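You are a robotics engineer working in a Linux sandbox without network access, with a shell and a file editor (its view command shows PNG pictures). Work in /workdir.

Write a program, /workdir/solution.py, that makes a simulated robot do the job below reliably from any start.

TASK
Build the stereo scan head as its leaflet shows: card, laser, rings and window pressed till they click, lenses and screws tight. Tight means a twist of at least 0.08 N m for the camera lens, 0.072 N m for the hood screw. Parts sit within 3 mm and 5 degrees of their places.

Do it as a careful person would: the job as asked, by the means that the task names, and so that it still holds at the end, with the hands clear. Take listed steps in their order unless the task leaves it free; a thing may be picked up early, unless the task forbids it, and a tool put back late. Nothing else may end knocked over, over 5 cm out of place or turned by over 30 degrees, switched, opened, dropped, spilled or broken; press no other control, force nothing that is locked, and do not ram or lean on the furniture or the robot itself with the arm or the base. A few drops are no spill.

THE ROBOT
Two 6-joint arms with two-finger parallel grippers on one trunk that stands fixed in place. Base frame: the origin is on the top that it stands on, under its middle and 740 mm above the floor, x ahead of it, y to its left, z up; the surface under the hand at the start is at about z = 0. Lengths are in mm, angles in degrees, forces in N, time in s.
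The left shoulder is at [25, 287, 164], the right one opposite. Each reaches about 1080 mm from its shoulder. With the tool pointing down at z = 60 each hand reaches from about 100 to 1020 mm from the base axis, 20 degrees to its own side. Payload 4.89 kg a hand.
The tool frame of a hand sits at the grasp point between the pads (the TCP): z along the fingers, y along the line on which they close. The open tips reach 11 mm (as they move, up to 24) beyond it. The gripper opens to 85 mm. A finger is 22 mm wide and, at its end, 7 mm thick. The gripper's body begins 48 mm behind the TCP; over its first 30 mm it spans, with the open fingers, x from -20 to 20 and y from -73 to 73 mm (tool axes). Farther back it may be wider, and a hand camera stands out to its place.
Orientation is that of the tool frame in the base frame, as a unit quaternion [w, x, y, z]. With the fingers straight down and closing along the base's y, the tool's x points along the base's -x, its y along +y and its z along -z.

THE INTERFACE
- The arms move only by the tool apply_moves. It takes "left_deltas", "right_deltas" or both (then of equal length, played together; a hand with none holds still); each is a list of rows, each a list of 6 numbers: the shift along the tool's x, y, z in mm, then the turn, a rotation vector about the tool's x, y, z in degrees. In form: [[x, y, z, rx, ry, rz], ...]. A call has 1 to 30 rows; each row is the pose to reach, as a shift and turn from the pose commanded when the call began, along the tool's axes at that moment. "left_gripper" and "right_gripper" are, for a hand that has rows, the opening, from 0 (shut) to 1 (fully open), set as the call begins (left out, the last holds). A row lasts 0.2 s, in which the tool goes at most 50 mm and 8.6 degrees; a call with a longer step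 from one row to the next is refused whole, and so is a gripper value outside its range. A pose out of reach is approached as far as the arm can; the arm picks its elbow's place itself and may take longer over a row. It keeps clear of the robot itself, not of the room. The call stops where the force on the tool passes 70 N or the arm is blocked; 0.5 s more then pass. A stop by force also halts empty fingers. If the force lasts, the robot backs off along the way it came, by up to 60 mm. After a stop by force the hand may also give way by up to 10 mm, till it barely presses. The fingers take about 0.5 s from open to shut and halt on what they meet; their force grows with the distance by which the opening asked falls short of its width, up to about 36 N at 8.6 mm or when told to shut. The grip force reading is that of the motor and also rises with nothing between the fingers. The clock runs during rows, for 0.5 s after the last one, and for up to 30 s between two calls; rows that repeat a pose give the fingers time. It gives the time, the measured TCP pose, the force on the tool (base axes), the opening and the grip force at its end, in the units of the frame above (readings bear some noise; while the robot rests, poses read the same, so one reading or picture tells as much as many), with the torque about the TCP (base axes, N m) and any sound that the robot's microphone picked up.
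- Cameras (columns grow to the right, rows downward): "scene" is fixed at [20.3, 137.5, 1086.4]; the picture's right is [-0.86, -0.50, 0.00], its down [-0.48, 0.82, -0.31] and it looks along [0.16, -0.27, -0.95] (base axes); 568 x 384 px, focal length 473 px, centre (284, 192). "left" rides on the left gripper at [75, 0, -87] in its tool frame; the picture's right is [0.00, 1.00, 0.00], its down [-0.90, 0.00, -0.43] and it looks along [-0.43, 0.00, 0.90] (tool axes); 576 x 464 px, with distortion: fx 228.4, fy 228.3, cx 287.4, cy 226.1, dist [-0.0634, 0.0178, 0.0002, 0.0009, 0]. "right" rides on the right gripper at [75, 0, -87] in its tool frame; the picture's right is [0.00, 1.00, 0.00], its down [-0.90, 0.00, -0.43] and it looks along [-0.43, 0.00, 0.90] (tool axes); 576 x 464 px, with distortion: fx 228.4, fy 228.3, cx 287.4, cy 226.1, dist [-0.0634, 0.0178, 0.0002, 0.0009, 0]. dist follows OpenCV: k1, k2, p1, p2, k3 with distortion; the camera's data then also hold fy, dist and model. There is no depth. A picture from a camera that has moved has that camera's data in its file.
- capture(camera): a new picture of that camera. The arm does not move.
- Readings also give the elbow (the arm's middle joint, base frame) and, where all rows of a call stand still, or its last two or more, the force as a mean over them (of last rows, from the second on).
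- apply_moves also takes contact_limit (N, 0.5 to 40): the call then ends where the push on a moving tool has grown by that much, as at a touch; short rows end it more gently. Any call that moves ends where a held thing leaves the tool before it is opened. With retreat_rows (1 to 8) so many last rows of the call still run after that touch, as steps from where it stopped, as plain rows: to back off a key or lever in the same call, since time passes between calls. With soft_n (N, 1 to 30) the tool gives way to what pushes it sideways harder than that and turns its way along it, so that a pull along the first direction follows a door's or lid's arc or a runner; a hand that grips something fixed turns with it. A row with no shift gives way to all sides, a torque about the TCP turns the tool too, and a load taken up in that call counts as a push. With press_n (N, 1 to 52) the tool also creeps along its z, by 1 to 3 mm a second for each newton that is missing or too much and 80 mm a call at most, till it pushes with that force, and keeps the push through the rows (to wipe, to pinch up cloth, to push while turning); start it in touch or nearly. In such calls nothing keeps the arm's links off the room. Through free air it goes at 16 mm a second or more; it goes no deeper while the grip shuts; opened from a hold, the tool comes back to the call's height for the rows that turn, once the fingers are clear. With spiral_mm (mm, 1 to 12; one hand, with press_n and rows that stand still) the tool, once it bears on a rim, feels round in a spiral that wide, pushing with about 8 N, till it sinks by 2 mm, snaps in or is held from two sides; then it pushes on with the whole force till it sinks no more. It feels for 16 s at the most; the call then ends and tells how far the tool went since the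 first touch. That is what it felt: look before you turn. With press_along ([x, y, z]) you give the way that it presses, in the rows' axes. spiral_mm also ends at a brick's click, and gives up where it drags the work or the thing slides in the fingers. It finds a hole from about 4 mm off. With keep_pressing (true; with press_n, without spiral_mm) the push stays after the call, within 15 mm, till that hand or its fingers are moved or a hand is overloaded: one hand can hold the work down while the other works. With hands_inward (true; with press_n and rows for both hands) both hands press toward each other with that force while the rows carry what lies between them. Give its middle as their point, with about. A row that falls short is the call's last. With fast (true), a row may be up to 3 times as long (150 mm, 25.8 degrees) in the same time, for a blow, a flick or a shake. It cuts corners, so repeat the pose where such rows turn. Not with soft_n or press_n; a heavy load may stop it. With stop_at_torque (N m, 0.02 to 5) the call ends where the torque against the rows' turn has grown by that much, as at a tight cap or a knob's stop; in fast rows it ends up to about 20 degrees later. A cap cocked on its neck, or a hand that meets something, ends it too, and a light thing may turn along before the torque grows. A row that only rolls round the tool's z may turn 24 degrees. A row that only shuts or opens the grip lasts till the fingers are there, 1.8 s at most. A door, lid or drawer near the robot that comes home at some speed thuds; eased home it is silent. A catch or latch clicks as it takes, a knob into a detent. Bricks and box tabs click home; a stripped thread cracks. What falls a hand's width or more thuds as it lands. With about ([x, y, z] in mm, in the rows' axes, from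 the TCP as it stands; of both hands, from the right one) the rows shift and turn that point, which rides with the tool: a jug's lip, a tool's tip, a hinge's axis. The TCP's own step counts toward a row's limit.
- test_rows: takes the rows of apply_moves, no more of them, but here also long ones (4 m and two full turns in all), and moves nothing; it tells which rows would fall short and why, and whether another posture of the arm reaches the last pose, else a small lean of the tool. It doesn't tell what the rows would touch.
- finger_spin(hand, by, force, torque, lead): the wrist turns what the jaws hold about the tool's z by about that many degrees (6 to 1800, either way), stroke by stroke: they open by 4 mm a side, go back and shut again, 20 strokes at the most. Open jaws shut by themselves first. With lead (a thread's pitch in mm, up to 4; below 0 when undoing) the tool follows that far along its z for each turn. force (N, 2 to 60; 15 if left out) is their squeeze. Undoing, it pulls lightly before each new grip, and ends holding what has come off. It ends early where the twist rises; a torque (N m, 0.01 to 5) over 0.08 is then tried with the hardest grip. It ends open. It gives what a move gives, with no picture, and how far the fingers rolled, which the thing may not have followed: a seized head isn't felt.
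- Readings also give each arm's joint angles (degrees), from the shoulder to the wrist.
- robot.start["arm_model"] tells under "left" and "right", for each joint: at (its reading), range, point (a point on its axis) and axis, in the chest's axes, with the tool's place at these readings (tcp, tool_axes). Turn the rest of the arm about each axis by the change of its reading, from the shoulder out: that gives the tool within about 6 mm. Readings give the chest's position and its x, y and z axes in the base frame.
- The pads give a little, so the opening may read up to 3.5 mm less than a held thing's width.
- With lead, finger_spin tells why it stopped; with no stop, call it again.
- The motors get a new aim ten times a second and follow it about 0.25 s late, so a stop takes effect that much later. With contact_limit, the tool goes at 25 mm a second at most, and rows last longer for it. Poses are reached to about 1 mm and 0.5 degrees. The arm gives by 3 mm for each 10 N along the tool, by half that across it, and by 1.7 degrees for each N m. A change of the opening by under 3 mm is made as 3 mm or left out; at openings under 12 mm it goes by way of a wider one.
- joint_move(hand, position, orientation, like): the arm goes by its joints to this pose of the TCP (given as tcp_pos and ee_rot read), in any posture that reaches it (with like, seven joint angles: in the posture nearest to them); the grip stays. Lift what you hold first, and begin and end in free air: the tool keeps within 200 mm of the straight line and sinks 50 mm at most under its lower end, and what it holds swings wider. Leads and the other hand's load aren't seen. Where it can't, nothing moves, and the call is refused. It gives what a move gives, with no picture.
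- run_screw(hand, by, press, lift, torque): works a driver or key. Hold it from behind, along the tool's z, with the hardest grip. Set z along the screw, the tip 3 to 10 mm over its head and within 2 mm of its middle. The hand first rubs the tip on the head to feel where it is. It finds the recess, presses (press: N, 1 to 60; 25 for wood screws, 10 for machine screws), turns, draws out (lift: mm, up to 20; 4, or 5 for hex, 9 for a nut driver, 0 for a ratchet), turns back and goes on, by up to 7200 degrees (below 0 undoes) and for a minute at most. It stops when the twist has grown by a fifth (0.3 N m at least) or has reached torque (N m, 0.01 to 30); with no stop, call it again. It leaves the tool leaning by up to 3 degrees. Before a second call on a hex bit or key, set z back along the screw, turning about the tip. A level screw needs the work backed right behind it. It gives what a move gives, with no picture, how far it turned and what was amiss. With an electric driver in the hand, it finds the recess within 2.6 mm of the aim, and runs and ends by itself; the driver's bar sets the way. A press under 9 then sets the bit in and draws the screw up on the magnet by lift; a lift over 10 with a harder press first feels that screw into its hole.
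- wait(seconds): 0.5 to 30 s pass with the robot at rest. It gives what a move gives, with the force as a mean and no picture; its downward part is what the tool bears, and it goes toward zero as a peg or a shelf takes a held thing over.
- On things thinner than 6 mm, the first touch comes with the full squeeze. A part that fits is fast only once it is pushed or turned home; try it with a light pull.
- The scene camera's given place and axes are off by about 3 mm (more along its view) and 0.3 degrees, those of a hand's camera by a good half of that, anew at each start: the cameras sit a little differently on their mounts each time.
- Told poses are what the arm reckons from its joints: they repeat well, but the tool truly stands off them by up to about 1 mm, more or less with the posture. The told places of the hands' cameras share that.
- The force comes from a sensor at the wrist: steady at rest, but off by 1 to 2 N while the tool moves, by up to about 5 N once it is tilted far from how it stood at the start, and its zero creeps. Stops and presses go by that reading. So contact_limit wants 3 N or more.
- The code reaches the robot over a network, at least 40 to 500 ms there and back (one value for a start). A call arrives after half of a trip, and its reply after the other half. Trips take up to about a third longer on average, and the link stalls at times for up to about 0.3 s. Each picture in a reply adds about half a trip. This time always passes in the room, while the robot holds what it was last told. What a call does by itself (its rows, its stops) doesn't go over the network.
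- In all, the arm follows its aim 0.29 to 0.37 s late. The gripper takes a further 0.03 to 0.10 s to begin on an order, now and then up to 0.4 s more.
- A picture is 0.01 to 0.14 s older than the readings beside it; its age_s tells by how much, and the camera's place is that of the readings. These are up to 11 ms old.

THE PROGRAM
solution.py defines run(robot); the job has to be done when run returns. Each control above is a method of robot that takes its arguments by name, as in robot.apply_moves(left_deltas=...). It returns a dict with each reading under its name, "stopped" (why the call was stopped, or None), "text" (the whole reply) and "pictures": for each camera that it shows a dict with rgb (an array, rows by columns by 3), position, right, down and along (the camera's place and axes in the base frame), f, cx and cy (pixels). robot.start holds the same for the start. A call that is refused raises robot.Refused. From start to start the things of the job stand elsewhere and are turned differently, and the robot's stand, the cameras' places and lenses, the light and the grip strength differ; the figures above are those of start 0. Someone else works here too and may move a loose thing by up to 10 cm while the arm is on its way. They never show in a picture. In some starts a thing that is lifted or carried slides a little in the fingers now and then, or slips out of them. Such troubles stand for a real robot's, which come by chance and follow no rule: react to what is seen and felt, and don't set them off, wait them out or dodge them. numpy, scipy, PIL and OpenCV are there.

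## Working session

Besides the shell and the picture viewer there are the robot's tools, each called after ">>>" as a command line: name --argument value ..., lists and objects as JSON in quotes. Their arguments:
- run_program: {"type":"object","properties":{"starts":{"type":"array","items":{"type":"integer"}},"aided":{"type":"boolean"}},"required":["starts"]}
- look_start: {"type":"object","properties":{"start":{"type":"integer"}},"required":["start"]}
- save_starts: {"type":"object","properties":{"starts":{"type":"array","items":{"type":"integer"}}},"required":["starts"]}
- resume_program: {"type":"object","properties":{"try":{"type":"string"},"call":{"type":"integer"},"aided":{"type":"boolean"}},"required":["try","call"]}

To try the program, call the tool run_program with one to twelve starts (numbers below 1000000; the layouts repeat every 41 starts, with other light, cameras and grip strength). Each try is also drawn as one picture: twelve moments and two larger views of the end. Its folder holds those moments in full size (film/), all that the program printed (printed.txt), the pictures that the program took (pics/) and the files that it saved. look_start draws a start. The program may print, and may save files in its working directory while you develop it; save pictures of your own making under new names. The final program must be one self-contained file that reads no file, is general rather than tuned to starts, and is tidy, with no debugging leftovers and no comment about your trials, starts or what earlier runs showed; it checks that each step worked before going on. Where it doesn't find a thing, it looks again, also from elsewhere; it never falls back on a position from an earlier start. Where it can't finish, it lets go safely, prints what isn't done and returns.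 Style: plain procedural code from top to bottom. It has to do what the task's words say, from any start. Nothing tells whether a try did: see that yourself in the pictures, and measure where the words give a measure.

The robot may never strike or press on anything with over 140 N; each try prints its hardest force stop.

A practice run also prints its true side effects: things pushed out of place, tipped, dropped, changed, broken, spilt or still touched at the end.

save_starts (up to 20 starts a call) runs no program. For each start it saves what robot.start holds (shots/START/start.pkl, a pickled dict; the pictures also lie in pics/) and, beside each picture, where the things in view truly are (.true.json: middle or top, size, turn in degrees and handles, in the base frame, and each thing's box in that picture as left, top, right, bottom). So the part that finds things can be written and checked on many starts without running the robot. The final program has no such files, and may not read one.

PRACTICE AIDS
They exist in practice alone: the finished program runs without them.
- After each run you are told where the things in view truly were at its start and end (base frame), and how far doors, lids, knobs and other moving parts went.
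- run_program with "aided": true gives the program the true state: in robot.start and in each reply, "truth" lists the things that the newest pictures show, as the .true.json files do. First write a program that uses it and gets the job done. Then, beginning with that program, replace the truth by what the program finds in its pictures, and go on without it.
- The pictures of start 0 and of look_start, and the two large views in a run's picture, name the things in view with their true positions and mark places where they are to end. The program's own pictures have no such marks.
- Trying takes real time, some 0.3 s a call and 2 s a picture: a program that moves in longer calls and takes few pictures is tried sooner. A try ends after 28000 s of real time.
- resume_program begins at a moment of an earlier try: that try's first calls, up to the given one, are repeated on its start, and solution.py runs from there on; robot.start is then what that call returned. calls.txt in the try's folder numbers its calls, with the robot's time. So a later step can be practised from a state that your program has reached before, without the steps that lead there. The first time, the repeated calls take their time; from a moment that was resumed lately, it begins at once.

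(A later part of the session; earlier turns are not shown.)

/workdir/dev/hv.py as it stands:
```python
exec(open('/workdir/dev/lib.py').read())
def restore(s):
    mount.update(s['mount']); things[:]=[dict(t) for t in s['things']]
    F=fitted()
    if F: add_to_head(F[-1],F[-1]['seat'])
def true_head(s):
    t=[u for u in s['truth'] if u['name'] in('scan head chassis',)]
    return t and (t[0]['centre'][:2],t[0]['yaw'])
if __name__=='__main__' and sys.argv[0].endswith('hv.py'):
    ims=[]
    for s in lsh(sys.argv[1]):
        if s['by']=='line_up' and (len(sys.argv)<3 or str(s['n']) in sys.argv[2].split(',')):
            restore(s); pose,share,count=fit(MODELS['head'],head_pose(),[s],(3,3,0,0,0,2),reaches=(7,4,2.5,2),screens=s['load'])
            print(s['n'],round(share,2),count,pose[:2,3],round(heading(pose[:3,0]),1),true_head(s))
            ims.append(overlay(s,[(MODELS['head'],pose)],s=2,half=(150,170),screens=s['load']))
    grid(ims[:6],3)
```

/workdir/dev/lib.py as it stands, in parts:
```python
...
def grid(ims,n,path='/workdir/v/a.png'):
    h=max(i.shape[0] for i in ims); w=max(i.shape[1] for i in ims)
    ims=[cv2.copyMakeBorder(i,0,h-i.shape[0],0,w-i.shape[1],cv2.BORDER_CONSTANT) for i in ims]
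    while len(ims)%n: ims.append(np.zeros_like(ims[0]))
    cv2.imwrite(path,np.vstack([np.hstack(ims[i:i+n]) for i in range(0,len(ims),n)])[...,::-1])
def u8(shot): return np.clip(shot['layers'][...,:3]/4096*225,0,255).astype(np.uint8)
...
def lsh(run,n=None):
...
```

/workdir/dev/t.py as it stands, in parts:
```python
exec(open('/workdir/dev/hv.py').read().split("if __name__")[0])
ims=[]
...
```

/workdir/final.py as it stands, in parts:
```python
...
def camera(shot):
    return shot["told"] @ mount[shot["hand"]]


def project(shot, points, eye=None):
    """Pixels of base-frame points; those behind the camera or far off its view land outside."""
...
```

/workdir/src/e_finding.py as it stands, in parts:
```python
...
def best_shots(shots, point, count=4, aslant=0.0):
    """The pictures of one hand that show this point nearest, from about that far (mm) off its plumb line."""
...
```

>>> run_program --starts '[0,2,4,6,10,5,7,9,13,15]' --aided true

```text
start 0: the program ran to its end; ended at 520 s after 259 calls; force stops 0; side effects: none; picture: runs/037_start0/film.png
truly, at the start (base frame, mm): scan head chassis middle [253.0, -59.0, 23.0], turned -92.0 degrees; copper heat sink middle [153.0, -127.0, 17.0], turned 129.0 degrees; camera module middle [16.0, 81.0, 18.0], turned 173.0 degrees; camera module middle [361.0, 216.0, 18.0], turned 138.0 degrees; scan head hood middle [353.0, -50.0, 25.0], turned -90.0 degrees; circuit card middle [379.0, -276.0, 22.0], turned -68.0 degrees; laser module middle [428.0, -174.0, 10.0], turned 91.0 degrees; camera lens middle [139.0, 86.0, 13.0], turned 40.0 degrees; camera lens middle [103.0, -49.0, 13.0], turned -162.0 degrees; lamp ring middle [302.0, 146.0, 6.0], turned -112.0 degrees; lamp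 ring middle [544.0, 219.0, 6.0], turned -63.0 degrees; laser window middle [156.0, -209.0, 8.0], turned -72.0 degrees; scan head leaflet middle [589.0, -84.0, 133.0], turned -94.0 degrees; target tower middle [335.0, 272.0, 52.0], turned -90.0 degrees; cross screwdriver middle [429.0, -19.0, 15.0], turned -96.0 degrees; target tower middle [335.0, 328.0, 52.0], turned -90.0 degrees
truly, at the end (base frame, mm): scan head chassis middle [253.0, -59.0, 23.0], turned -92.0 degrees; copper heat sink middle [197.0, -147.0, 13.0], turned -38.0 degrees; camera module middle [165.0, 53.0, 15.0], turned -13.0 degrees; camera module middle [251.0, -4.0, 32.0], turned 137.0 degrees; scan head hood middle [353.0, -53.0, 25.0], turned -91.0 degrees; circuit card middle [306.0, -92.0, 3.0], turned -91.0 degrees; laser module middle [302.0, -156.0, 10.0], turned -27.0 degrees; camera lens middle [139.0, 86.0, 13.0], turned 40.0 degrees; camera lens middle [103.0, -49.0, 13.0], turned -162.0 degrees; lamp ring middle [86.0, 184.0, 26.0], turned 163.0 degrees; hood screw middle [170.0, -66.0, 3.0], turned -143.0 degrees; lamp ring middle [332.0, 97.0, 6.0], turned -43.0 degrees; laser window middle [171.0, -210.0, 8.0], turned -100.0 degrees; cross screwdriver middle [429.0, -19.0, 15.0], turned -96.0 degrees; scan head leaflet middle [589.0, -84.0, 133.0], turned -94.0 degrees; card and screw holder middle [358.0, -284.0, 8.0], turned -68.0 degrees

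start 2: the program ran to its end; ended at 508 s after 259 calls; force stops 0; side effects: none; picture: runs/037_start2/film.png
truly, at the start (base frame, mm): scan head chassis middle [274.0, -80.0, 23.0], turned -86.0 degrees; copper heat sink middle [189.0, -51.0, 17.0], turned 49.0 degrees; camera module middle [259.0, 144.0, 18.0], turned -13.0 degrees; camera module middle [204.0, 95.0, 18.0], turned -24.0 degrees; scan head hood middle [354.0, -79.0, 25.0], turned -90.0 degrees; circuit card middle [370.0, -302.0, 22.0], turned -61.0 degrees; laser module middle [222.0, -471.0, 10.0], turned -45.0 degrees; camera lens middle [459.0, 220.0, 13.0], turned 56.0 degrees; camera lens middle [166.0, -136.0, 13.0], turned -151.0 degrees; lamp ring middle [102.0, 196.0, 6.0], turned 74.0 degrees; lamp ring middle [355.0, 100.0, 6.0], turned -58.0 degrees; laser window middle [221.0, -252.0, 8.0], turned -77.0 degrees; scan head leaflet middle [596.0, -133.0, 133.0], turned -89.0 degrees; cross screwdriver middle [454.0, -78.0, 15.0], turned -88.0 degrees; turntable leaflet middle [517.0, -815.0, 133.0], turned -90.0 degrees; target tower middle [335.0, 222.0, 52.0], turned -90.0 degrees
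truly, at the end (base frame, mm): scan head chassis middle [274.0, -80.0, 23.0], turned -86.0 degrees; copper heat sink middle [238.0, 62.0, 13.0], turned 1.0 degrees; camera module middle [201.0, -67.0, 15.0], turned -153.0 degrees; camera module middle [213.0, -24.0, 15.0], turned -125.0 degrees; scan head hood middle [362.0, -91.0, 25.0], turned -89.0 degrees; circuit card middle [350.0, -297.0, 19.0], turned -65.0 degrees; laser module middle [142.0, -312.0, 10.0], turned 79.0 degrees; camera lens middle [459.0, 220.0, 13.0], turned 56.0 degrees; camera lens middle [146.0, -153.0, 13.0], turned -108.0 degrees; hood screw middle [111.0, -115.0, 3.0], turned 86.0 degrees; lamp ring middle [18.0, 218.0, 6.0], turned 72.0 degrees; hood screw middle [247.0, -381.0, 3.0], turned -172.0 degrees; lamp ring middle [309.0, -165.0, 18.0], turned 75.0 degrees; laser window middle [91.0, -160.0, 8.0], turned -81.0 degrees; cross screwdriver middle [454.0, -78.0, 15.0], turned -88.0 degrees; card and screw holder middle [351.0, -313.0, 8.0], turned -61.0 degrees

start 4: the program ran to its end; ended at 474 s after 235 calls; force stops 0; side effects: none; picture: runs/037_start4/film.png
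truly, at the start (base frame, mm): scan head chassis middle [264.0, -53.0, 23.0], turned -90.0 degrees; copper heat sink middle [287.0, -419.0, 17.0], turned -25.0 degrees; camera module middle [167.0, 218.0, 18.0], turned 79.0 degrees; camera module middle [124.0, 126.0, 18.0], turned -16.0 degrees; scan head hood middle [347.0, -53.0, 25.0], turned -95.0 degrees; circuit card middle [380.0, -310.0, 22.0], turned -99.0 degrees; laser module middle [217.0, -251.0, 10.0], turned -117.0 degrees; camera lens middle [435.0, 132.0, 13.0], turned -32.0 degrees; camera lens middle [186.0, 18.0, 13.0], turned -100.0 degrees; lamp ring middle [289.0, 137.0, 6.0], turned -122.0 degrees; lamp ring middle [430.0, 272.0, 6.0], turned -165.0 degrees; laser window middle [112.0, -18.0, 8.0], turned 125.0 degrees; scan head leaflet middle [574.0, -53.0, 133.0], turned -91.0 degrees; card and screw holder middle [358.0, -307.0, 8.0], turned -99.0 degrees; cross screwdriver middle [427.0, -93.0, 15.0], turned -88.0 degrees; set-up leaflet middle [592.0, 520.0, 133.0], turned -90.0 degrees
truly, at the end (base frame, mm): scan head chassis middle [264.0, -53.0, 23.0], turned -90.0 degrees; copper heat sink middle [252.0, -44.0, 31.0], turned -26.0 degrees; camera module middle [311.0, 28.0, 15.0], turned 174.0 degrees; camera module middle [178.0, 95.0, 15.0], turned -75.0 degrees; scan head hood middle [388.0, -58.0, 36.0], turned -99.0 degrees; circuit card middle [380.0, -310.0, 22.0], turned -99.0 degrees; laser module middle [312.0, -221.0, 10.0], turned -44.0 degrees; camera lens middle [435.0, 132.0, 13.0], turned -32.0 degrees; camera lens middle [186.0, 18.0, 13.0], turned -100.0 degrees; hood screw middle [161.0, -72.0, 3.0], turned -133.0 degrees; lamp ring middle [257.0,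 119.0, 6.0], turned -91.0 degrees; hood screw middle [87.0, -187.0, 3.0], turned -22.0 degrees; lamp ring middle [393.0, 256.0, 6.0], turned -158.0 degrees; laser window middle [148.0, -158.0, 8.0], turned 54.0 degrees; cross screwdriver middle [429.0, -93.0, 15.0], turned -86.0 degrees; scan head leaflet middle [574.0, -53.0, 133.0], turned -91.0 degrees

start 6: the program ran to its end; ended at 428 s after 242 calls; force stops 0; side effects: none; picture: runs/037_start6/film.png
truly, at the start (base frame, mm): scan head chassis middle [267.0, -60.0, 23.0], turned -95.0 degrees; camera module middle [141.0, -73.0, 18.0], turned -102.0 degrees; camera module middle [342.0, 186.0, 18.0], turned -68.0 degrees; scan head hood middle [364.0, -32.0, 25.0], turned -90.0 degrees; circuit card middle [398.0, -302.0, 22.0], turned -105.0 degrees; laser module middle [214.0, -307.0, 10.0], turned -175.0 degrees; camera lens middle [516.0, 207.0, 13.0], turned 32.0 degrees; camera lens middle [281.0, 175.0, 13.0], turned -71.0 degrees; lamp ring middle [120.0, 92.0, 6.0], turned 75.0 degrees; lamp ring middle [427.0, 128.0, 6.0], turned 85.0 degrees; laser window middle [128.0, -167.0, 8.0], turned 42.0 degrees; scan head leaflet middle [581.0, -93.0, 133.0], turned -94.0 degrees; cross screwdriver middle [431.0, -39.0, 15.0], turned -91.0 degrees; target tower middle [335.0, 272.0, 52.0], turned -90.0 degrees; card and screw holder middle [377.0, -296.0, 8.0], turned -105.0 degrees; turntable leaflet middle [517.0, -765.0, 133.0], turned -90.0 degrees
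truly, at the end (base frame, mm): scan head chassis middle [260.0, -121.0, 23.0], turned -65.0 degrees; copper heat sink middle [158.0, -303.0, 13.0], turned 166.0 degrees; camera module middle [142.0, -71.0, 18.0], turned -104.0 degrees; camera module middle [332.0, 44.0, 15.0], turned 170.0 degrees; scan head hood middle [370.0, -92.0, 25.0], turned -92.0 degrees; circuit card middle [357.0, -260.0, 19.0], turned -106.0 degrees; laser module middle [231.0, -301.0, 10.0], turned -9.0 degrees; camera lens middle [281.0, 175.0, 13.0], turned -71.0 degrees; lamp ring middle [159.0, 182.0, 6.0], turned -70.0 degrees; hood screw middle [198.0, -103.0, 3.0], turned 44.0 degrees; lamp ring middle [494.0, 82.0, 23.0], turned 168.0 degrees; laser window middle [139.0, -100.0, 13.0], turned 38.0 degrees; cross screwdriver middle [431.0, -40.0, 15.0], turned -91.0 degrees; scan head leaflet middle [581.0, -93.0, 133.0], turned -94.0 degrees; card and screw holder middle [376.0, -296.0, 8.0], turned -106.0 degrees; target tower middle [335.0, 272.0, 52.0], turned -90.0 degrees

start 10: the program ran to its end; ended at 435 s after 220 calls; force stops 0; side effects: none; picture: runs/037_start10/film.png
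truly, at the start (base frame, mm): scan head chassis middle [308.0, -124.0, 23.0], turned -85.0 degrees; copper heat sink middle [239.0, -242.0, 17.0], turned -82.0 degrees; camera module middle [171.0, 5.0, 18.0], turned -126.0 degrees; camera module middle [326.0, 147.0, 18.0], turned 134.0 degrees; scan head hood middle [404.0, -123.0, 25.0], turned -88.0 degrees; circuit card middle [420.0, -337.0, 22.0], turned -80.0 degrees; laser module middle [302.0, -302.0, 10.0], turned 72.0 degrees; camera lens middle [187.0, -118.0, 13.0], turned 19.0 degrees; camera lens middle [484.0, 89.0, 13.0], turned -163.0 degrees; hood screw middle [218.0, -422.0, 3.0], turned 47.0 degrees; lamp ring middle [225.0, 90.0, 6.0], turned -23.0 degrees; hood screw middle [242.0, -203.0, 3.0], turned -69.0 degrees; lamp ring middle [363.0, 55.0, 6.0], turned 31.0 degrees; laser window middle [536.0, -341.0, 8.0], turned 14.0 degrees; scan head leaflet middle [638.0, -42.0, 133.0], turned -90.0 degrees; card and screw holder middle [398.0, -341.0, 8.0], turned -80.0 degrees
truly, at the end (base frame, mm): scan head chassis middle [308.0, -124.0, 23.0], turned -85.0 degrees; copper heat sink middle [251.0, -215.0, 17.0], turned 178.0 degrees; camera module middle [247.0, -35.0, 18.0], turned -136.0 degrees; camera module middle [326.0, 147.0, 18.0], turned 134.0 degrees; scan head hood middle [414.0, -95.0, 25.0], turned -89.0 degrees; circuit card middle [375.0, -253.0, 7.0], turned -78.0 degrees; laser module middle [275.0, -244.0, 20.0], turned 49.0 degrees; camera lens middle [187.0, -118.0, 13.0], turned 19.0 degrees; lamp ring middle [159.0, 48.0, 6.0], turned -23.0 degrees; lamp ring middle [338.0, -30.0, 15.0], turned 53.0 degrees; laser window middle [733.0, -382.0, 14.0], turned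 164.0 degrees; cross screwdriver middle [481.0, -118.0, 15.0], turned -86.0 degrees; card and screw holder middle [398.0, -341.0, 8.0], turned -80.0 degrees; scan head leaflet middle [638.0, -42.0, 133.0], turned -90.0 degrees; target tower middle [385.0, 222.0, 52.0], turned -90.0 degrees; thumb screw middle [323.0, 222.0, 39.0], turned -90.0 degrees

start 5: the program ran to its end; ended at 673 s after 283 calls; force stops 0; side effects: none; picture: runs/037_start5/film.png
truly, at the start (base frame, mm): scan head chassis middle [258.0, -50.0, 23.0], turned -90.0 degrees; camera module middle [183.0, -63.0, 18.0], turned -57.0 degrees; camera module middle [407.0, 70.0, 18.0], turned -104.0 degrees; circuit card middle [385.0, -276.0, 22.0], turned -94.0 degrees; laser module middle [216.0, -296.0, 10.0], turned 163.0 degrees; camera lens middle [222.0, 204.0, 13.0], turned 155.0 degrees; hood screw middle [452.0, -195.0, 3.0], turned 145.0 degrees; lamp ring middle [316.0, 138.0, 6.0], turned -110.0 degrees; hood screw middle [361.0, 20.0, 3.0], turned 12.0 degrees; lamp ring middle [341.0, -78.0, 6.0], turned 87.0 degrees; laser window middle [313.0, -403.0, 8.0], turned -64.0 degrees; scan head leaflet middle [580.0, 43.0, 133.0], turned -89.0 degrees; cross screwdriver middle [423.0, -68.0, 15.0], turned -91.0 degrees; card and screw holder middle [362.0, -274.0, 8.0], turned -94.0 degrees; target tower middle [335.0, 272.0, 52.0], turned -90.0 degrees; roller middle [333.0, -565.0, 27.0], turned 0.0 degrees
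truly, at the end (base frame, mm): scan head chassis middle [258.0, -49.0, 23.0], turned -90.0 degrees; copper heat sink middle [130.0, -81.0, 17.0], turned -64.0 degrees; camera module middle [202.0, -42.0, 18.0], turned -57.0 degrees; camera module middle [407.0, 70.0, 18.0], turned -104.0 degrees; scan head hood middle [259.0, -49.0, 31.0], turned -90.0 degrees; circuit card middle [362.0, -176.0, 3.0], turned -103.0 degrees; laser module middle [216.0, -296.0, 10.0], turned 163.0 degrees; camera lens middle [133.0, 42.0, 13.0], turned 68.0 degrees; camera lens middle [194.0, 83.0, 13.0], turned -124.0 degrees; hood screw middle [452.0, -195.0, 3.0], turned 145.0 degrees; lamp ring middle [316.0, 138.0, 6.0], turned -110.0 degrees; hood screw middle [313.0, 45.0, 3.0], turned 59.0 degrees; lamp ring middle [343.0, -66.0, 6.0], turned 65.0 degrees; laser window middle [301.0, -262.0, 14.0], turned 82.0 degrees; cross screwdriver middle [423.0, -68.0, 15.0], turned -91.0 degrees; target tower middle [335.0, 272.0, 52.0], turned -90.0 degrees
the hood slipped out of the right hand; trying again

start 7: the program ran to its end; ended at 643 s after 307 calls; force stops 0; side effects: sh ring1 on the floor; picture: runs/037_start7/film.png
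truly, at the start (base frame, mm): scan head chassis middle [176.0, -68.0, 23.0], turned 1.0 degrees; copper heat sink middle [127.0, -211.0, 17.0], turned -84.0 degrees; camera module middle [109.0, 127.0, 18.0], turned -126.0 degrees; camera module middle [269.0, 187.0, 18.0], turned 11.0 degrees; scan head hood middle [344.0, -51.0, 25.0], turned -87.0 degrees; circuit card middle [367.0, -314.0, 22.0], turned -77.0 degrees; laser module middle [172.0, 11.0, 10.0], turned 104.0 degrees; camera lens middle [247.0, 61.0, 13.0], turned -19.0 degrees; camera lens middle [174.0, 110.0, 13.0], turned -43.0 degrees; hood screw middle [450.0, -316.0, 3.0], turned 23.0 degrees; lamp ring middle [430.0, 69.0, 6.0], turned 1.0 degrees; lamp ring middle [440.0, 262.0, 6.0], turned 128.0 degrees; laser window middle [242.0, -219.0, 8.0], turned 174.0 degrees; scan head leaflet middle [596.0, -77.0, 133.0], turned -89.0 degrees; target tower middle [335.0, 272.0, 52.0], turned -90.0 degrees; target tower middle [335.0, 328.0, 52.0], turned -90.0 degrees
truly, at the end (base frame, mm): scan head chassis middle [200.0, -80.0, 23.0], turned 61.0 degrees; copper heat sink middle [81.0, -161.0, 17.0], turned -29.0 degrees; camera module middle [109.0, 127.0, 18.0], turned -126.0 degrees; camera module middle [263.0, 127.0, 18.0], turned 8.0 degrees; scan head hood middle [200.0, -79.0, 31.0], turned 61.0 degrees; circuit card middle [314.0, -207.0, 3.0], turned -69.0 degrees; laser module middle [172.0, 11.0, 10.0], turned 104.0 degrees; camera lens middle [247.0, 61.0, 13.0], turned -19.0 degrees; camera lens middle [202.0, -81.0, 62.0], turned -143.0 degrees; hood screw middle [196.0, -247.0, 3.0], turned 163.0 degrees; lamp ring middle [280.0, -215.0, 7.0], turned 95.0 degrees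; hood screw middle [-15.0, -126.0, 3.0], turned 63.0 degrees; laser window middle [430.0, -234.0, 11.0], turned 23.0 degrees; card and screw holder middle [345.0, -319.0, 8.0], turned -77.0 degrees; cross screwdriver middle [426.0, -133.0, 15.0], turned -83.0 degrees; roller middle [273.0, -565.0, 27.0], turned 0.0 degrees

start 9: the program ran to its end; ended at 565 s after 278 calls; force stops 0; side effects: sh ring0 on the floor; picture: runs/037_start9/film.png
truly, at the start (base frame, mm): scan head chassis middle [252.0, -26.0, 23.0], turned -92.0 degrees; copper heat sink middle [405.0, -156.0, 17.0], turned -132.0 degrees; camera module middle [105.0, 132.0, 18.0], turned 15.0 degrees; camera module middle [485.0, 276.0, 18.0], turned 65.0 degrees; scan head hood middle [127.0, -50.0, 25.0], turned -80.0 degrees; circuit card middle [361.0, -308.0, 22.0], turned -96.0 degrees; laser module middle [203.0, -207.0, 10.0], turned -88.0 degrees; camera lens middle [344.0, 24.0, 13.0], turned -143.0 degrees; camera lens middle [237.0, 163.0, 13.0], turned -170.0 degrees; lamp ring middle [132.0, 272.0, 6.0], turned 10.0 degrees; lamp ring middle [396.0, 149.0, 6.0], turned 150.0 degrees; scan head leaflet middle [591.0, -33.0, 133.0], turned -89.0 degrees; card and screw holder middle [338.0, -306.0, 8.0], turned -96.0 degrees; target tower middle [335.0, 272.0, 52.0], turned -90.0 degrees; cross screwdriver middle [419.0, -12.0, 15.0], turned -84.0 degrees; target tower middle [335.0, 328.0, 52.0], turned -90.0 degrees
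truly, at the end (base frame, mm): scan head chassis middle [251.0, -26.0, 23.0], turned -92.0 degrees; copper heat sink middle [312.0, 10.0, 13.0], turned -26.0 degrees; camera module middle [105.0, 132.0, 18.0], turned 15.0 degrees; scan head hood middle [251.0, -26.0, 31.0], turned -92.0 degrees; circuit card middle [406.0, -236.0, 10.0], turned -103.0 degrees; laser module middle [203.0, -207.0, 10.0], turned -88.0 degrees; camera lens middle [360.0, 24.0, 13.0], turned -61.0 degrees; camera lens middle [241.0, 169.0, 21.0], turned -144.0 degrees; hood screw middle [251.0, 36.0, 14.0], turned -177.0 degrees; hood screw middle [205.0, 70.0, 3.0], turned -68.0 degrees; lamp ring middle [367.0, 161.0, 6.0], turned 124.0 degrees; laser window middle [162.0, -204.0, 14.0], turned 163.0 degrees; thumb screw middle [273.0, 272.0, 39.0], turned -90.0 degrees; green heel post middle [211.0, 272.0, 37.0], turned -90.0 degrees; target tower middle [335.0, 272.0, 52.0], turned -90.0 degrees; cross screwdriver middle [419.0, -12.0, 15.0], turned -84.0 degrees

start 13: the program ran to its end; ended at 555 s after 251 calls; force stops 0; side effects: none; picture: runs/037_start13/film.png
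truly, at the start (base frame, mm): scan head chassis middle [218.0, -374.0, 23.0], turned 92.0 degrees; copper heat sink middle [195.0, -94.0, 17.0], turned 47.0 degrees; camera module middle [215.0, 139.0, 18.0], turned 0.0 degrees; camera module middle [130.0, -106.0, 18.0], turned 30.0 degrees; scan head hood middle [355.0, -71.0, 25.0], turned -75.0 degrees; circuit card middle [385.0, -301.0, 22.0], turned -91.0 degrees; laser module middle [453.0, -364.0, 10.0], turned 147.0 degrees; camera lens middle [92.0, 5.0, 13.0], turned 130.0 degrees; camera lens middle [270.0, 137.0, 13.0], turned 178.0 degrees; lamp ring middle [444.0, 118.0, 6.0], turned -74.0 degrees; hood screw middle [250.0, -147.0, 3.0], turned -126.0 degrees; lamp ring middle [584.0, 78.0, 6.0], turned 80.0 degrees; laser window middle [117.0, -202.0, 8.0], turned -153.0 degrees; cross screwdriver middle [477.0, -72.0, 15.0], turned -85.0 degrees; scan head leaflet middle [632.0, -223.0, 133.0], turned -92.0 degrees; roller middle [383.0, -615.0, 27.0], turned 0.0 degrees
truly, at the end (base frame, mm): scan head chassis middle [180.0, 61.0, 23.0], turned 122.0 degrees; copper heat sink middle [170.0, -21.0, 13.0], turned -136.0 degrees; camera module middle [215.0, 201.0, 18.0], turned 1.0 degrees; camera module middle [130.0, -106.0, 18.0], turned 30.0 degrees; scan head hood middle [180.0, 61.0, 31.0], turned 122.0 degrees; circuit card middle [384.0, -302.0, 22.0], turned -91.0 degrees; camera lens middle [139.0, 42.0, 13.0], turned -141.0 degrees; camera lens middle [270.0, 137.0, 13.0], turned 178.0 degrees; hood screw middle [256.0, -49.0, 3.0], turned 143.0 degrees; lamp ring middle [443.0, 120.0, 6.0], turned -74.0 degrees; hood screw middle [250.0, -147.0, 3.0], turned -126.0 degrees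; lamp ring middle [454.0, 68.0, 6.0], turned 103.0 degrees; laser window middle [136.0, -23.0, 8.0], turned -115.0 degrees; cross screwdriver middle [477.0, -72.0, 15.0], turned -85.0 degrees; card and screw holder middle [363.0, -301.0, 8.0], turned -91.0 degrees; green heel post middle [261.0, 222.0, 37.0], turned -90.0 degrees

start 15: the program crashed; ended at 169 s after 91 calls; force stops 0; side effects: none; picture: runs/037_start15/film.png
truly, at the start (base frame, mm): scan head chassis middle [263.0, -43.0, 23.0], turned -89.0 degrees; copper heat sink middle [193.0, -151.0, 17.0], turned -46.0 degrees; camera module middle [188.0, -86.0, 18.0], turned -29.0 degrees; camera module middle [143.0, 199.0, 18.0], turned -140.0 degrees; scan head hood middle [358.0, 5.0, 25.0], turned 94.0 degrees; circuit card middle [387.0, -250.0, 22.0], turned -99.0 degrees; laser module middle [125.0, -290.0, 10.0], turned 29.0 degrees; camera lens middle [145.0, 85.0, 13.0], turned 80.0 degrees; camera lens middle [112.0, -38.0, 13.0], turned -20.0 degrees; lamp ring middle [464.0, 241.0, 6.0], turned 39.0 degrees; hood screw middle [273.0, -235.0, 3.0], turned -94.0 degrees; lamp ring middle [328.0, 203.0, 6.0], turned -159.0 degrees; laser window middle [500.0, -320.0, 8.0], turned 153.0 degrees; scan head leaflet middle [591.0, -42.0, 133.0], turned -89.0 degrees; card and screw holder middle [365.0, -246.0, 8.0], turned -99.0 degrees; cross screwdriver middle [443.0, -57.0, 15.0], turned -85.0 degrees
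truly, at the end (base frame, mm): scan head chassis middle [263.0, -43.0, 23.0], turned -89.0 degrees; copper heat sink middle [193.0, -151.0, 17.0], turned -46.0 degrees; camera module middle [188.0, -86.0, 18.0], turned -29.0 degrees; camera module middle [143.0, 199.0, 18.0], turned -140.0 degrees; scan head hood middle [330.0, 18.0, 25.0], turned 91.0 degrees; circuit card middle [387.0, -250.0, 22.0], turned -99.0 degrees; laser module middle [125.0, -290.0, 10.0], turned 29.0 degrees; camera lens middle [145.0, 85.0, 13.0], turned 80.0 degrees; camera lens middle [112.0, -38.0, 13.0], turned -20.0 degrees; lamp ring middle [464.0, 241.0, 6.0], turned 39.0 degrees; lamp ring middle [328.0, 203.0, 6.0], turned -159.0 degrees; cross screwdriver middle [443.0, -57.0, 15.0], turned -85.0 degrees; scan head leaflet middle [591.0, -42.0, 133.0], turned -89.0 degrees; target tower middle [335.0, 272.0, 52.0], turned -90.0 degrees; card and screw holder middle [365.0, -246.0, 8.0], turned -99.0 degrees; thumb screw middle [273.0, 272.0, 39.0], turned -90.0 degrees
the hood slipped out of the right hand; trying again
Traceback (most recent call last):
  File "solution.py", line 37, in run
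    do_step(robot,*STEPS[5])
    ~~~~~~~^^^^^^^^^^^^^^^^^
  File "<string>", line 8, in do_step
  File "/workdir/src/k_job.py", line 85, in do_step
    advance(robot, kind, seat)
    ~~~~~~~^^^^^^^^^^^^^^^^^^^
  File "<string>", line 20, in advance
  File "/workdir/src/k_job.py", line 60, in advance
    fetch(robot, loose(kind)[int(np.argmax(merits))], seat)
    ~~~~~^^^^^^^^^^^^^^^^^^^^^^^^^^^^^^^^^^^^^^^^^^^^^^^^^^
  File "/workdir/src/i_handling.py", line 127, in fetch
    seek(robot, thing)
    ~~~~^^^^^^^^^^^^^^
  File "/workdir/src/g_survey.py", line 152, in seek
    track_head(shots)
    ~~~~~~~~~~^^^^^^^
  File "/workdir/src/g_survey.py", line 195, in track_head
    pose, share, count = fit(MODELS["head"], guess, shots, (3, 3, 0, 0, 0, 2), reaches=(7, 4, 2.5, 2),
                         ~~~^^^^^^^^^^^^^^^^^^^^^^^^^^^^^^^^^^^^^^^^^^^^^^^^^^^^^^^^^^^^^^^^^^^^^^^^^^
  File "/workdir/src/c_vision.py", line 122, in fit
    local, hand = inverse(pivot) @ pose, shots[0]["hand"]
                                         ~~~~~^^^
IndexError: list index out of range
```

```bash
cd /workdir; for s in 5 15; do dev/lg 037_start$s 200 | grep -B9 -A6 "hood slipped" | cut -c1-200; done; grep -h -E "DROP|TROUBLE" runs/037*/log.txt | cut -c1-130 | sort -k3,3 -s
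```

```text
  > close hood [0.94 0.44 0.74 0.4  0.72 0.4 ] 0.98 [ 0.46 -0.79  0.    0.    0.    0.01]
#98 223.4 {'right': 1} r:[-42.3, -187.1, 79.7] F[-0.5, 0.0, -0.1] w74.5  
#99 225.7 {'right': 5, 'contact_limit': 5} r:[-42.5, -186.7, 45.7] F[-0.6, -0.2, -0.3] w74.5  
#100 227.9 {'right': 6, 'contact_limit': 3} r:[-42.4, -186.5, 36.9] F[-0.7, 0.1, 0.2] w74.5  
  > short -0.67 [-0.23  0.06  0.67  0.03  0.16 -0.19]
#101 229.9 {'right': 1, 'right_gripper': 0.0} r:[-42.4, -186.4, 37.2] F[-0.1, -1.1, 4.7] w58.0  
  > rose 0.3
#102 231.6 {'right': 5} r:[-42.6, -187.0, 83.1] F[-0.7, 0.2, -1.1] w0.0 stopped in row 5 (right hand): the held thing left the tool; the commanded pose is now the measured one 
#103 233.9 wait {'seconds': 1.5} l:[438.3, 484.0, 464.9] F[-0.2, -0.1, -0.3] w9.2 r:[-42.7, -186.9, 82.9] F[-0.5, 0.2, -1.1] w0.0  
  > TROUBLE the hood slipped out of the right hand
#104 235.6 {'right': 1, 'right_gripper': 0.10588235294117647} r:[-42.7, -186.9, 82.9] F[-0.3, 0.2, -0.7] w10.0  
#105 240.8 {'right': 21} r:[-19.4, -206.2, 169.8] F[-0.8, 0.0, -0.4] w10.0  
#106 snap right by look_round
#107 246.2 {'right': 19} r:[-37.4, -157.3, 170.1] F[0.1, -0.3, -0.1] w10.0  
#108 snap right by look_round
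#109 251.5 {'right': 19} r:[-70.5, -197.5, 170.2] F[-0.2, 0.3, -0.6] w10.0  
#84 155.0 {'right': 1} r:[359.6, 6.1, 78.9] F[0.4, 0.3, 1.0] w74.8  
#85 157.2 {'right': 5, 'contact_limit': 5} r:[359.8, 6.4, 45.2] F[0.7, 0.6, 0.4] w74.8  
#86 159.2 {'right': 6, 'contact_limit': 3} r:[359.7, 6.5, 37.1] F[0.0, 0.7, -0.1] w74.8  
  > short -0.47 [-0.11 -0.47  0.47 -0.16 -0.01  0.04]
#87 161.1 {'right': 1, 'right_gripper': 0.0} r:[359.4, 6.1, 37.3] F[0.0, 0.4, 0.0] w58.0  
  > rose 0.2
#88 162.8 {'right': 5} r:[359.2, 5.8, 91.5] F[0.4, 0.5, -2.3] w58.0  
#89 164.9 {'right': 24} r:[360.8, 2.2, 139.1] F[-0.2, 0.8, -0.2] w0.0 stopped in row 6 (right hand): the held thing left the tool; the commanded pose is now the measured one 
#90 167.1 wait {'seconds': 1.5} l:[437.8, 482.5, 467.1] F[0.3, 0.2, -0.4] w10.0 r:[360.7, 2.3, 139.1] F[0.0, 1.0, 0.0] w0.0  
  > TROUBLE the hood slipped out of the right hand
#91 168.6 {'right': 1, 'right_gripper': 0.10588235294117647} r:[360.7, 2.3, 139.0] F[-0.2, 1.1, 0.2] w10.0  
  > DROP card [279.48 -72.87  95.89] 0 ([304.0, -96.0, 3.0], 90, [0.0, 6.0])
  > DROP card [ 377.12 -232.64  104.99] 0 ([375.0, -253.0, 7.0], 90, [-4.0, 18.0])
  > DROP card [ 356.32 -255.66   97.3 ] 0 ([350.0, -297.0, 19.0], 90, [16.0, 22.0])
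  > DROP card [ 341.73 -190.31  124.2 ] 31 ([362.0, -176.0, 3.0], 90, [0.0, 6.0])
  > DROP card [ 362.67 -241.98   99.08] 0 ([357.0, -260.0, 19.0], 90, [16.0, 22.0])
  > DROP card [ 303.98 -229.83  124.48] 0 ([314.0, -206.0, 3.0], 90, [0.0, 6.0])
  > DROP card [ 333.06 -195.19  105.29] 51 ([406.0, -236.0, 10.0], 90, [-4.0, 23.0])
  > DROP hood [315.   -53.56 117.93] 0 ([353.0, -53.0, 25.0], 2, [0.0, 51.0])
  > DROP hood [318.74 -80.26 119.33] 0 ([362.0, -91.0, 25.0], 0, [0.0, 49.0])
  > DROP hood [345.14 -59.95 127.33] 30 ([388.0, -58.0, 36.0], 33, [0.0, 73.0])
  > DROP laser [255.9  -89.69 119.46] 49 ([303.0, -133.0, 12.0], 83, [-4.0, 28.0])
  > DROP laser [ 308.33 -153.02  111.35] 0 ([275.0, -244.0, 20.0], 139, [-5.0, 44.0])
  > DROP laser [ 264.58 -173.31   91.77] 35 ([142.0, -312.0, 10.0], 90, [-1.0, 21.0])
  > DROP laser [ 242.47 -140.66   89.38] 0 ([231.0, -301.0, 10.0], 90, [-1.0, 21.0])
  > DROP lens [257.77  27.8  122.41] 0 ([194.0, 83.0, 13.0], 87, [-4.0, 31.0])
  > DROP lens [ 156.33 -139.98   98.9 ] 0 ([202.0, -81.0, 62.0], 87, [42.0, 83.0])
  > DROP lens [261.8   67.02 116.51] 0 ([241.0, 169.0, 21.0], 180, [0.0, 41.0])
  > DROP module [251.4    1.22 128.87] 0 ([250.0, -1.0, 32.0], 0, [14.0, 50.0])
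  > DROP module [266.23  15.55  92.19] 56 ([251.0, -4.0, 32.0], 0, [14.0, 50.0])
  > DROP module [278.23 -46.26 118.57] 0 ([247.0, -35.0, 18.0], 0, [0.0, 36.0])
  > DROP module [254.38  29.73  95.8 ] 38 ([205.0, -61.0, 15.0], 90, [0.0, 29.0])
  > DROP module [255.92   7.97 111.67] 0 ([213.0, -24.0, 15.0], 90, [0.0, 29.0])
  > DROP module [276.64  13.13 112.39] 31 ([311.0, 28.0, 15.0], 90, [0.0, 29.0])
  > DROP module [248.34  41.45 104.12] 37 ([311.0, 28.0, 15.0], 90, [0.0, 29.0])
  > DROP module [220.3  -21.29 114.87] 0 ([202.0, -42.0, 18.0], 0, [0.0, 36.0])
  > DROP module [240.38 -36.13 124.17] 0 ([142.0, -71.0, 18.0], 0, [0.0, 36.0])
  > DROP module [240.26  96.86 106.87] 0 ([263.0, 127.0, 18.0], 0, [0.0, 36.0])
  > DROP module [421.71 211.51 106.27] 0 ([443.0, 232.0, 18.0], 0, [0.0, 36.0])
  > DROP ring [283.37  85.7  146.74] 75 ([306.0, 117.0, 26.0], 90, [-10.0, 62.0])
  > DROP ring [416.31 117.1  120.51] 52 ([332.0, 97.0, 6.0], 180, [0.0, 12.0])
  > DROP ring [226.45  52.25 136.77] 73 ([159.0, 48.0, 6.0], 0, [0.0, 12.0])
  > DROP ring [331.79  -9.03 135.59] 73 ([338.0, -30.0, 15.0], 22, [-4.0, 34.0])
  > DROP ring [409.46  56.58 140.03] 80 ([454.0, 68.0, 6.0], 0, [0.0, 12.0])
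  > DROP ring [339.96 103.52 109.9 ] 72 ([102.0, 196.0, 6.0], 0, [0.0, 12.0])
  > DROP ring [107.3  173.98 138.02] 73 ([18.0, 218.0, 6.0], 0, [0.0, 12.0])
  > DROP ring [408.61 231.69 138.52] 52 ([393.0, 256.0, 6.0], 0, [0.0, 12.0])
  > DROP ring [268.77  65.9  103.21] 62 ([257.0, 119.0, 6.0], 0, [0.0, 12.0])
  > DROP ring [314.4  -52.91  98.06] 53 ([343.0, -66.0, 6.0], 0, [0.0, 12.0])
  > DROP ring [164.04  50.31 133.49] 63 ([159.0, 182.0, 6.0], 180, [0.0, 12.0])
  > DROP ring [360.74  79.41 134.98] 53 ([494.0, 82.0, 23.0], 132, [-3.0, 49.0])
  > DROP ring [354.89 156.69 115.03] 85 ([430.0, 69.0, 6.0], 0, [0.0, 12.0])
  > DROP ring [ 149.22 -134.13  128.22] 78 ([280.0, -215.0, 7.0], 2, [0.0, 14.0])
  > DROP ring [356.73 137.71 144.59] 74 ([367.0, 161.0, 6.0], 0, [0.0, 12.0])
  > DROP ring [248.4   59.08 131.44] 56 ([367.0, 161.0, 6.0], 0, [0.0, 12.0])
  > DROP screw [243.98 -33.39  85.18] 33 ([256.0, -49.0, 3.0], 83, [-4.0, 10.0])
  > DROP screw [240.73  54.31 124.81] 40 ([313.0, 45.0, 3.0], 84, [-4.0, 11.0])
  > DROP screw [ 159.14 -173.28  112.33] 0 None
  > DROP screw [ 176.47 -182.85  107.68] 22 ([196.0, -247.0, 3.0], 84, [-4.0, 11.0])
  > DROP screw [238.21  71.86 139.14] 48 ([205.0, 70.0, 3.0], 84, [-4.0, 10.0])
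  > DROP screw [259.39  66.05 110.1 ] 0 ([251.0, 36.0, 14.0], 106, [5.0, 22.0])
  > DROP sink [249.45 -34.96 125.4 ] 0 ([197.0, -147.0, 13.0], 90, [0.0, 25.0])
  > DROP sink [ 293.34 -114.23  115.5 ] 0 ([251.0, -216.0, 17.0], 0, [0.0, 34.0])
  > DROP sink [196.9  -32.98 120.2 ] 0 ([170.0, -21.0, 13.0], 90, [0.0, 25.0])
  > DROP sink [256.96 -47.11  94.3 ] 31 ([236.0, 61.0, 13.0], 90, [0.0, 25.0])
  > DROP sink [249.42 -15.46 103.19] 0 ([252.0, -44.0, 31.0], 0, [14.0, 48.0])
  > DROP sink [156.35 -66.77 100.6 ] 0 ([130.0, -81.0, 17.0], 0, [0.0, 34.0])
  > DROP sink [ 221.22 -128.08  120.8 ] 47 None
  > DROP sink [ 146.57 -166.9   107.35] 31 ([81.0, -161.0, 17.0], 0, [0.0, 34.0])
  > DROP sink [336.02 -78.33 122.65] 21 ([312.0, 10.0, 13.0], 90, [0.0, 25.0])
  > TROUBLE the card slipped out of the right hand
  > TROUBLE the left hand missed the screw
  > TROUBLE the lens slipped out of the right hand
  > TROUBLE the right hand missed the ring
  > TROUBLE the hood slipped out of the right hand
  > TROUBLE the card slipped out of the left hand
  > TROUBLE the hood slipped out of the right hand
  > TROUBLE the left hand missed the module
  > DROP window [ 159.1  -207.16  106.06] 55 ([171.0, -210.0, 8.0], 0, [0.0, 15.0])
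  > DROP window [ 509.47 -322.76  110.03] 58 ([733.0, -382.0, 14.0], 90, [-6.0, 33.0])
  > DROP window [126.42 -62.7  105.82] 78 ([136.0, -23.0, 8.0], 180, [0.0, 15.0])
  > DROP window [ 224.67 -190.78  113.03] 56 ([91.0, -160.0, 8.0], 0, [0.0, 15.0])
  > DROP window [156.66 -48.43 111.61] 59 ([148.0, -158.0, 8.0], 0, [0.0, 15.0])
  > DROP window [ 281.58 -269.4   125.03] 55 ([301.0, -262.0, 14.0], 90, [-3.0, 30.0])
  > DROP window [ 133.35 -161.17  103.35] 50 ([138.0, -101.0, 13.0], 90, [-1.0, 28.0])
  > DROP window [ 231.33 -206.58  106.7 ] 55 ([430.0, -234.0, 11.0], 161, [-1.0, 24.0])
  > DROP window [ 176.45 -169.53   88.46] 66 ([162.0, -204.0, 14.0], 90, [-4.0, 31.0])
```

```bash
cd /workdir && cat > dev/dr.py <<'EOF'
exec(open('/workdir/dev/hv.py').read().split("if __name__")[0])
def drops(kind=None,pat='037'):
    for run in sorted(glob.glob(f'/workdir/runs/{pat}*')):
        if not os.path.exists(run+'/drops.pkl'): continue
        for d in pickle.load(open(run+'/drops.pkl','rb')):
            if d['truth'] and kind in (None,d['kind']):
                d['run']=os.path.basename(run); d['shots']=lsh(d['run'],d['ns']); yield d
def crop(s,c,r=45,size=260):
    dist=np.linalg.norm(camera(s)[:3,3]-c); h=int(228*r/dist*1.15); p=project(s,np.array([c]))[0].astype(int)
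    im=cv2.copyMakeBorder(u8(s),300,300,300,300,cv2.BORDER_CONSTANT); p=np.clip(p,-100,680)+300
    return cv2.resize(im[p[1]-h:p[1]+h,p[0]-h:p[0]+h],(size,size),interpolation=cv2.INTER_CUBIC)
if sys.argv[0].endswith('dr.py'):
    ims=[]
    for kind in sys.argv[1].split(','):
      for d in drops(kind):
        restore(d['shots'][0]); c=np.array(d['truth']['centre'])
        for s in best_shots(d['shots'],c,3)[:int(sys.argv[3])] or d['shots'][:1]:
            im=crop(s,c,float(sys.argv[2]),200); cv2.putText(im,f"{d['run'][9:]} t{d['truth']['tilt']} z{c[2]:.0f}",(3,14),0,0.5,(255,0,255),1); ims.append(im)
    grid(ims,7)
EOF
python3 dev/dr.py card 55 3
```

```text
(no output)
```

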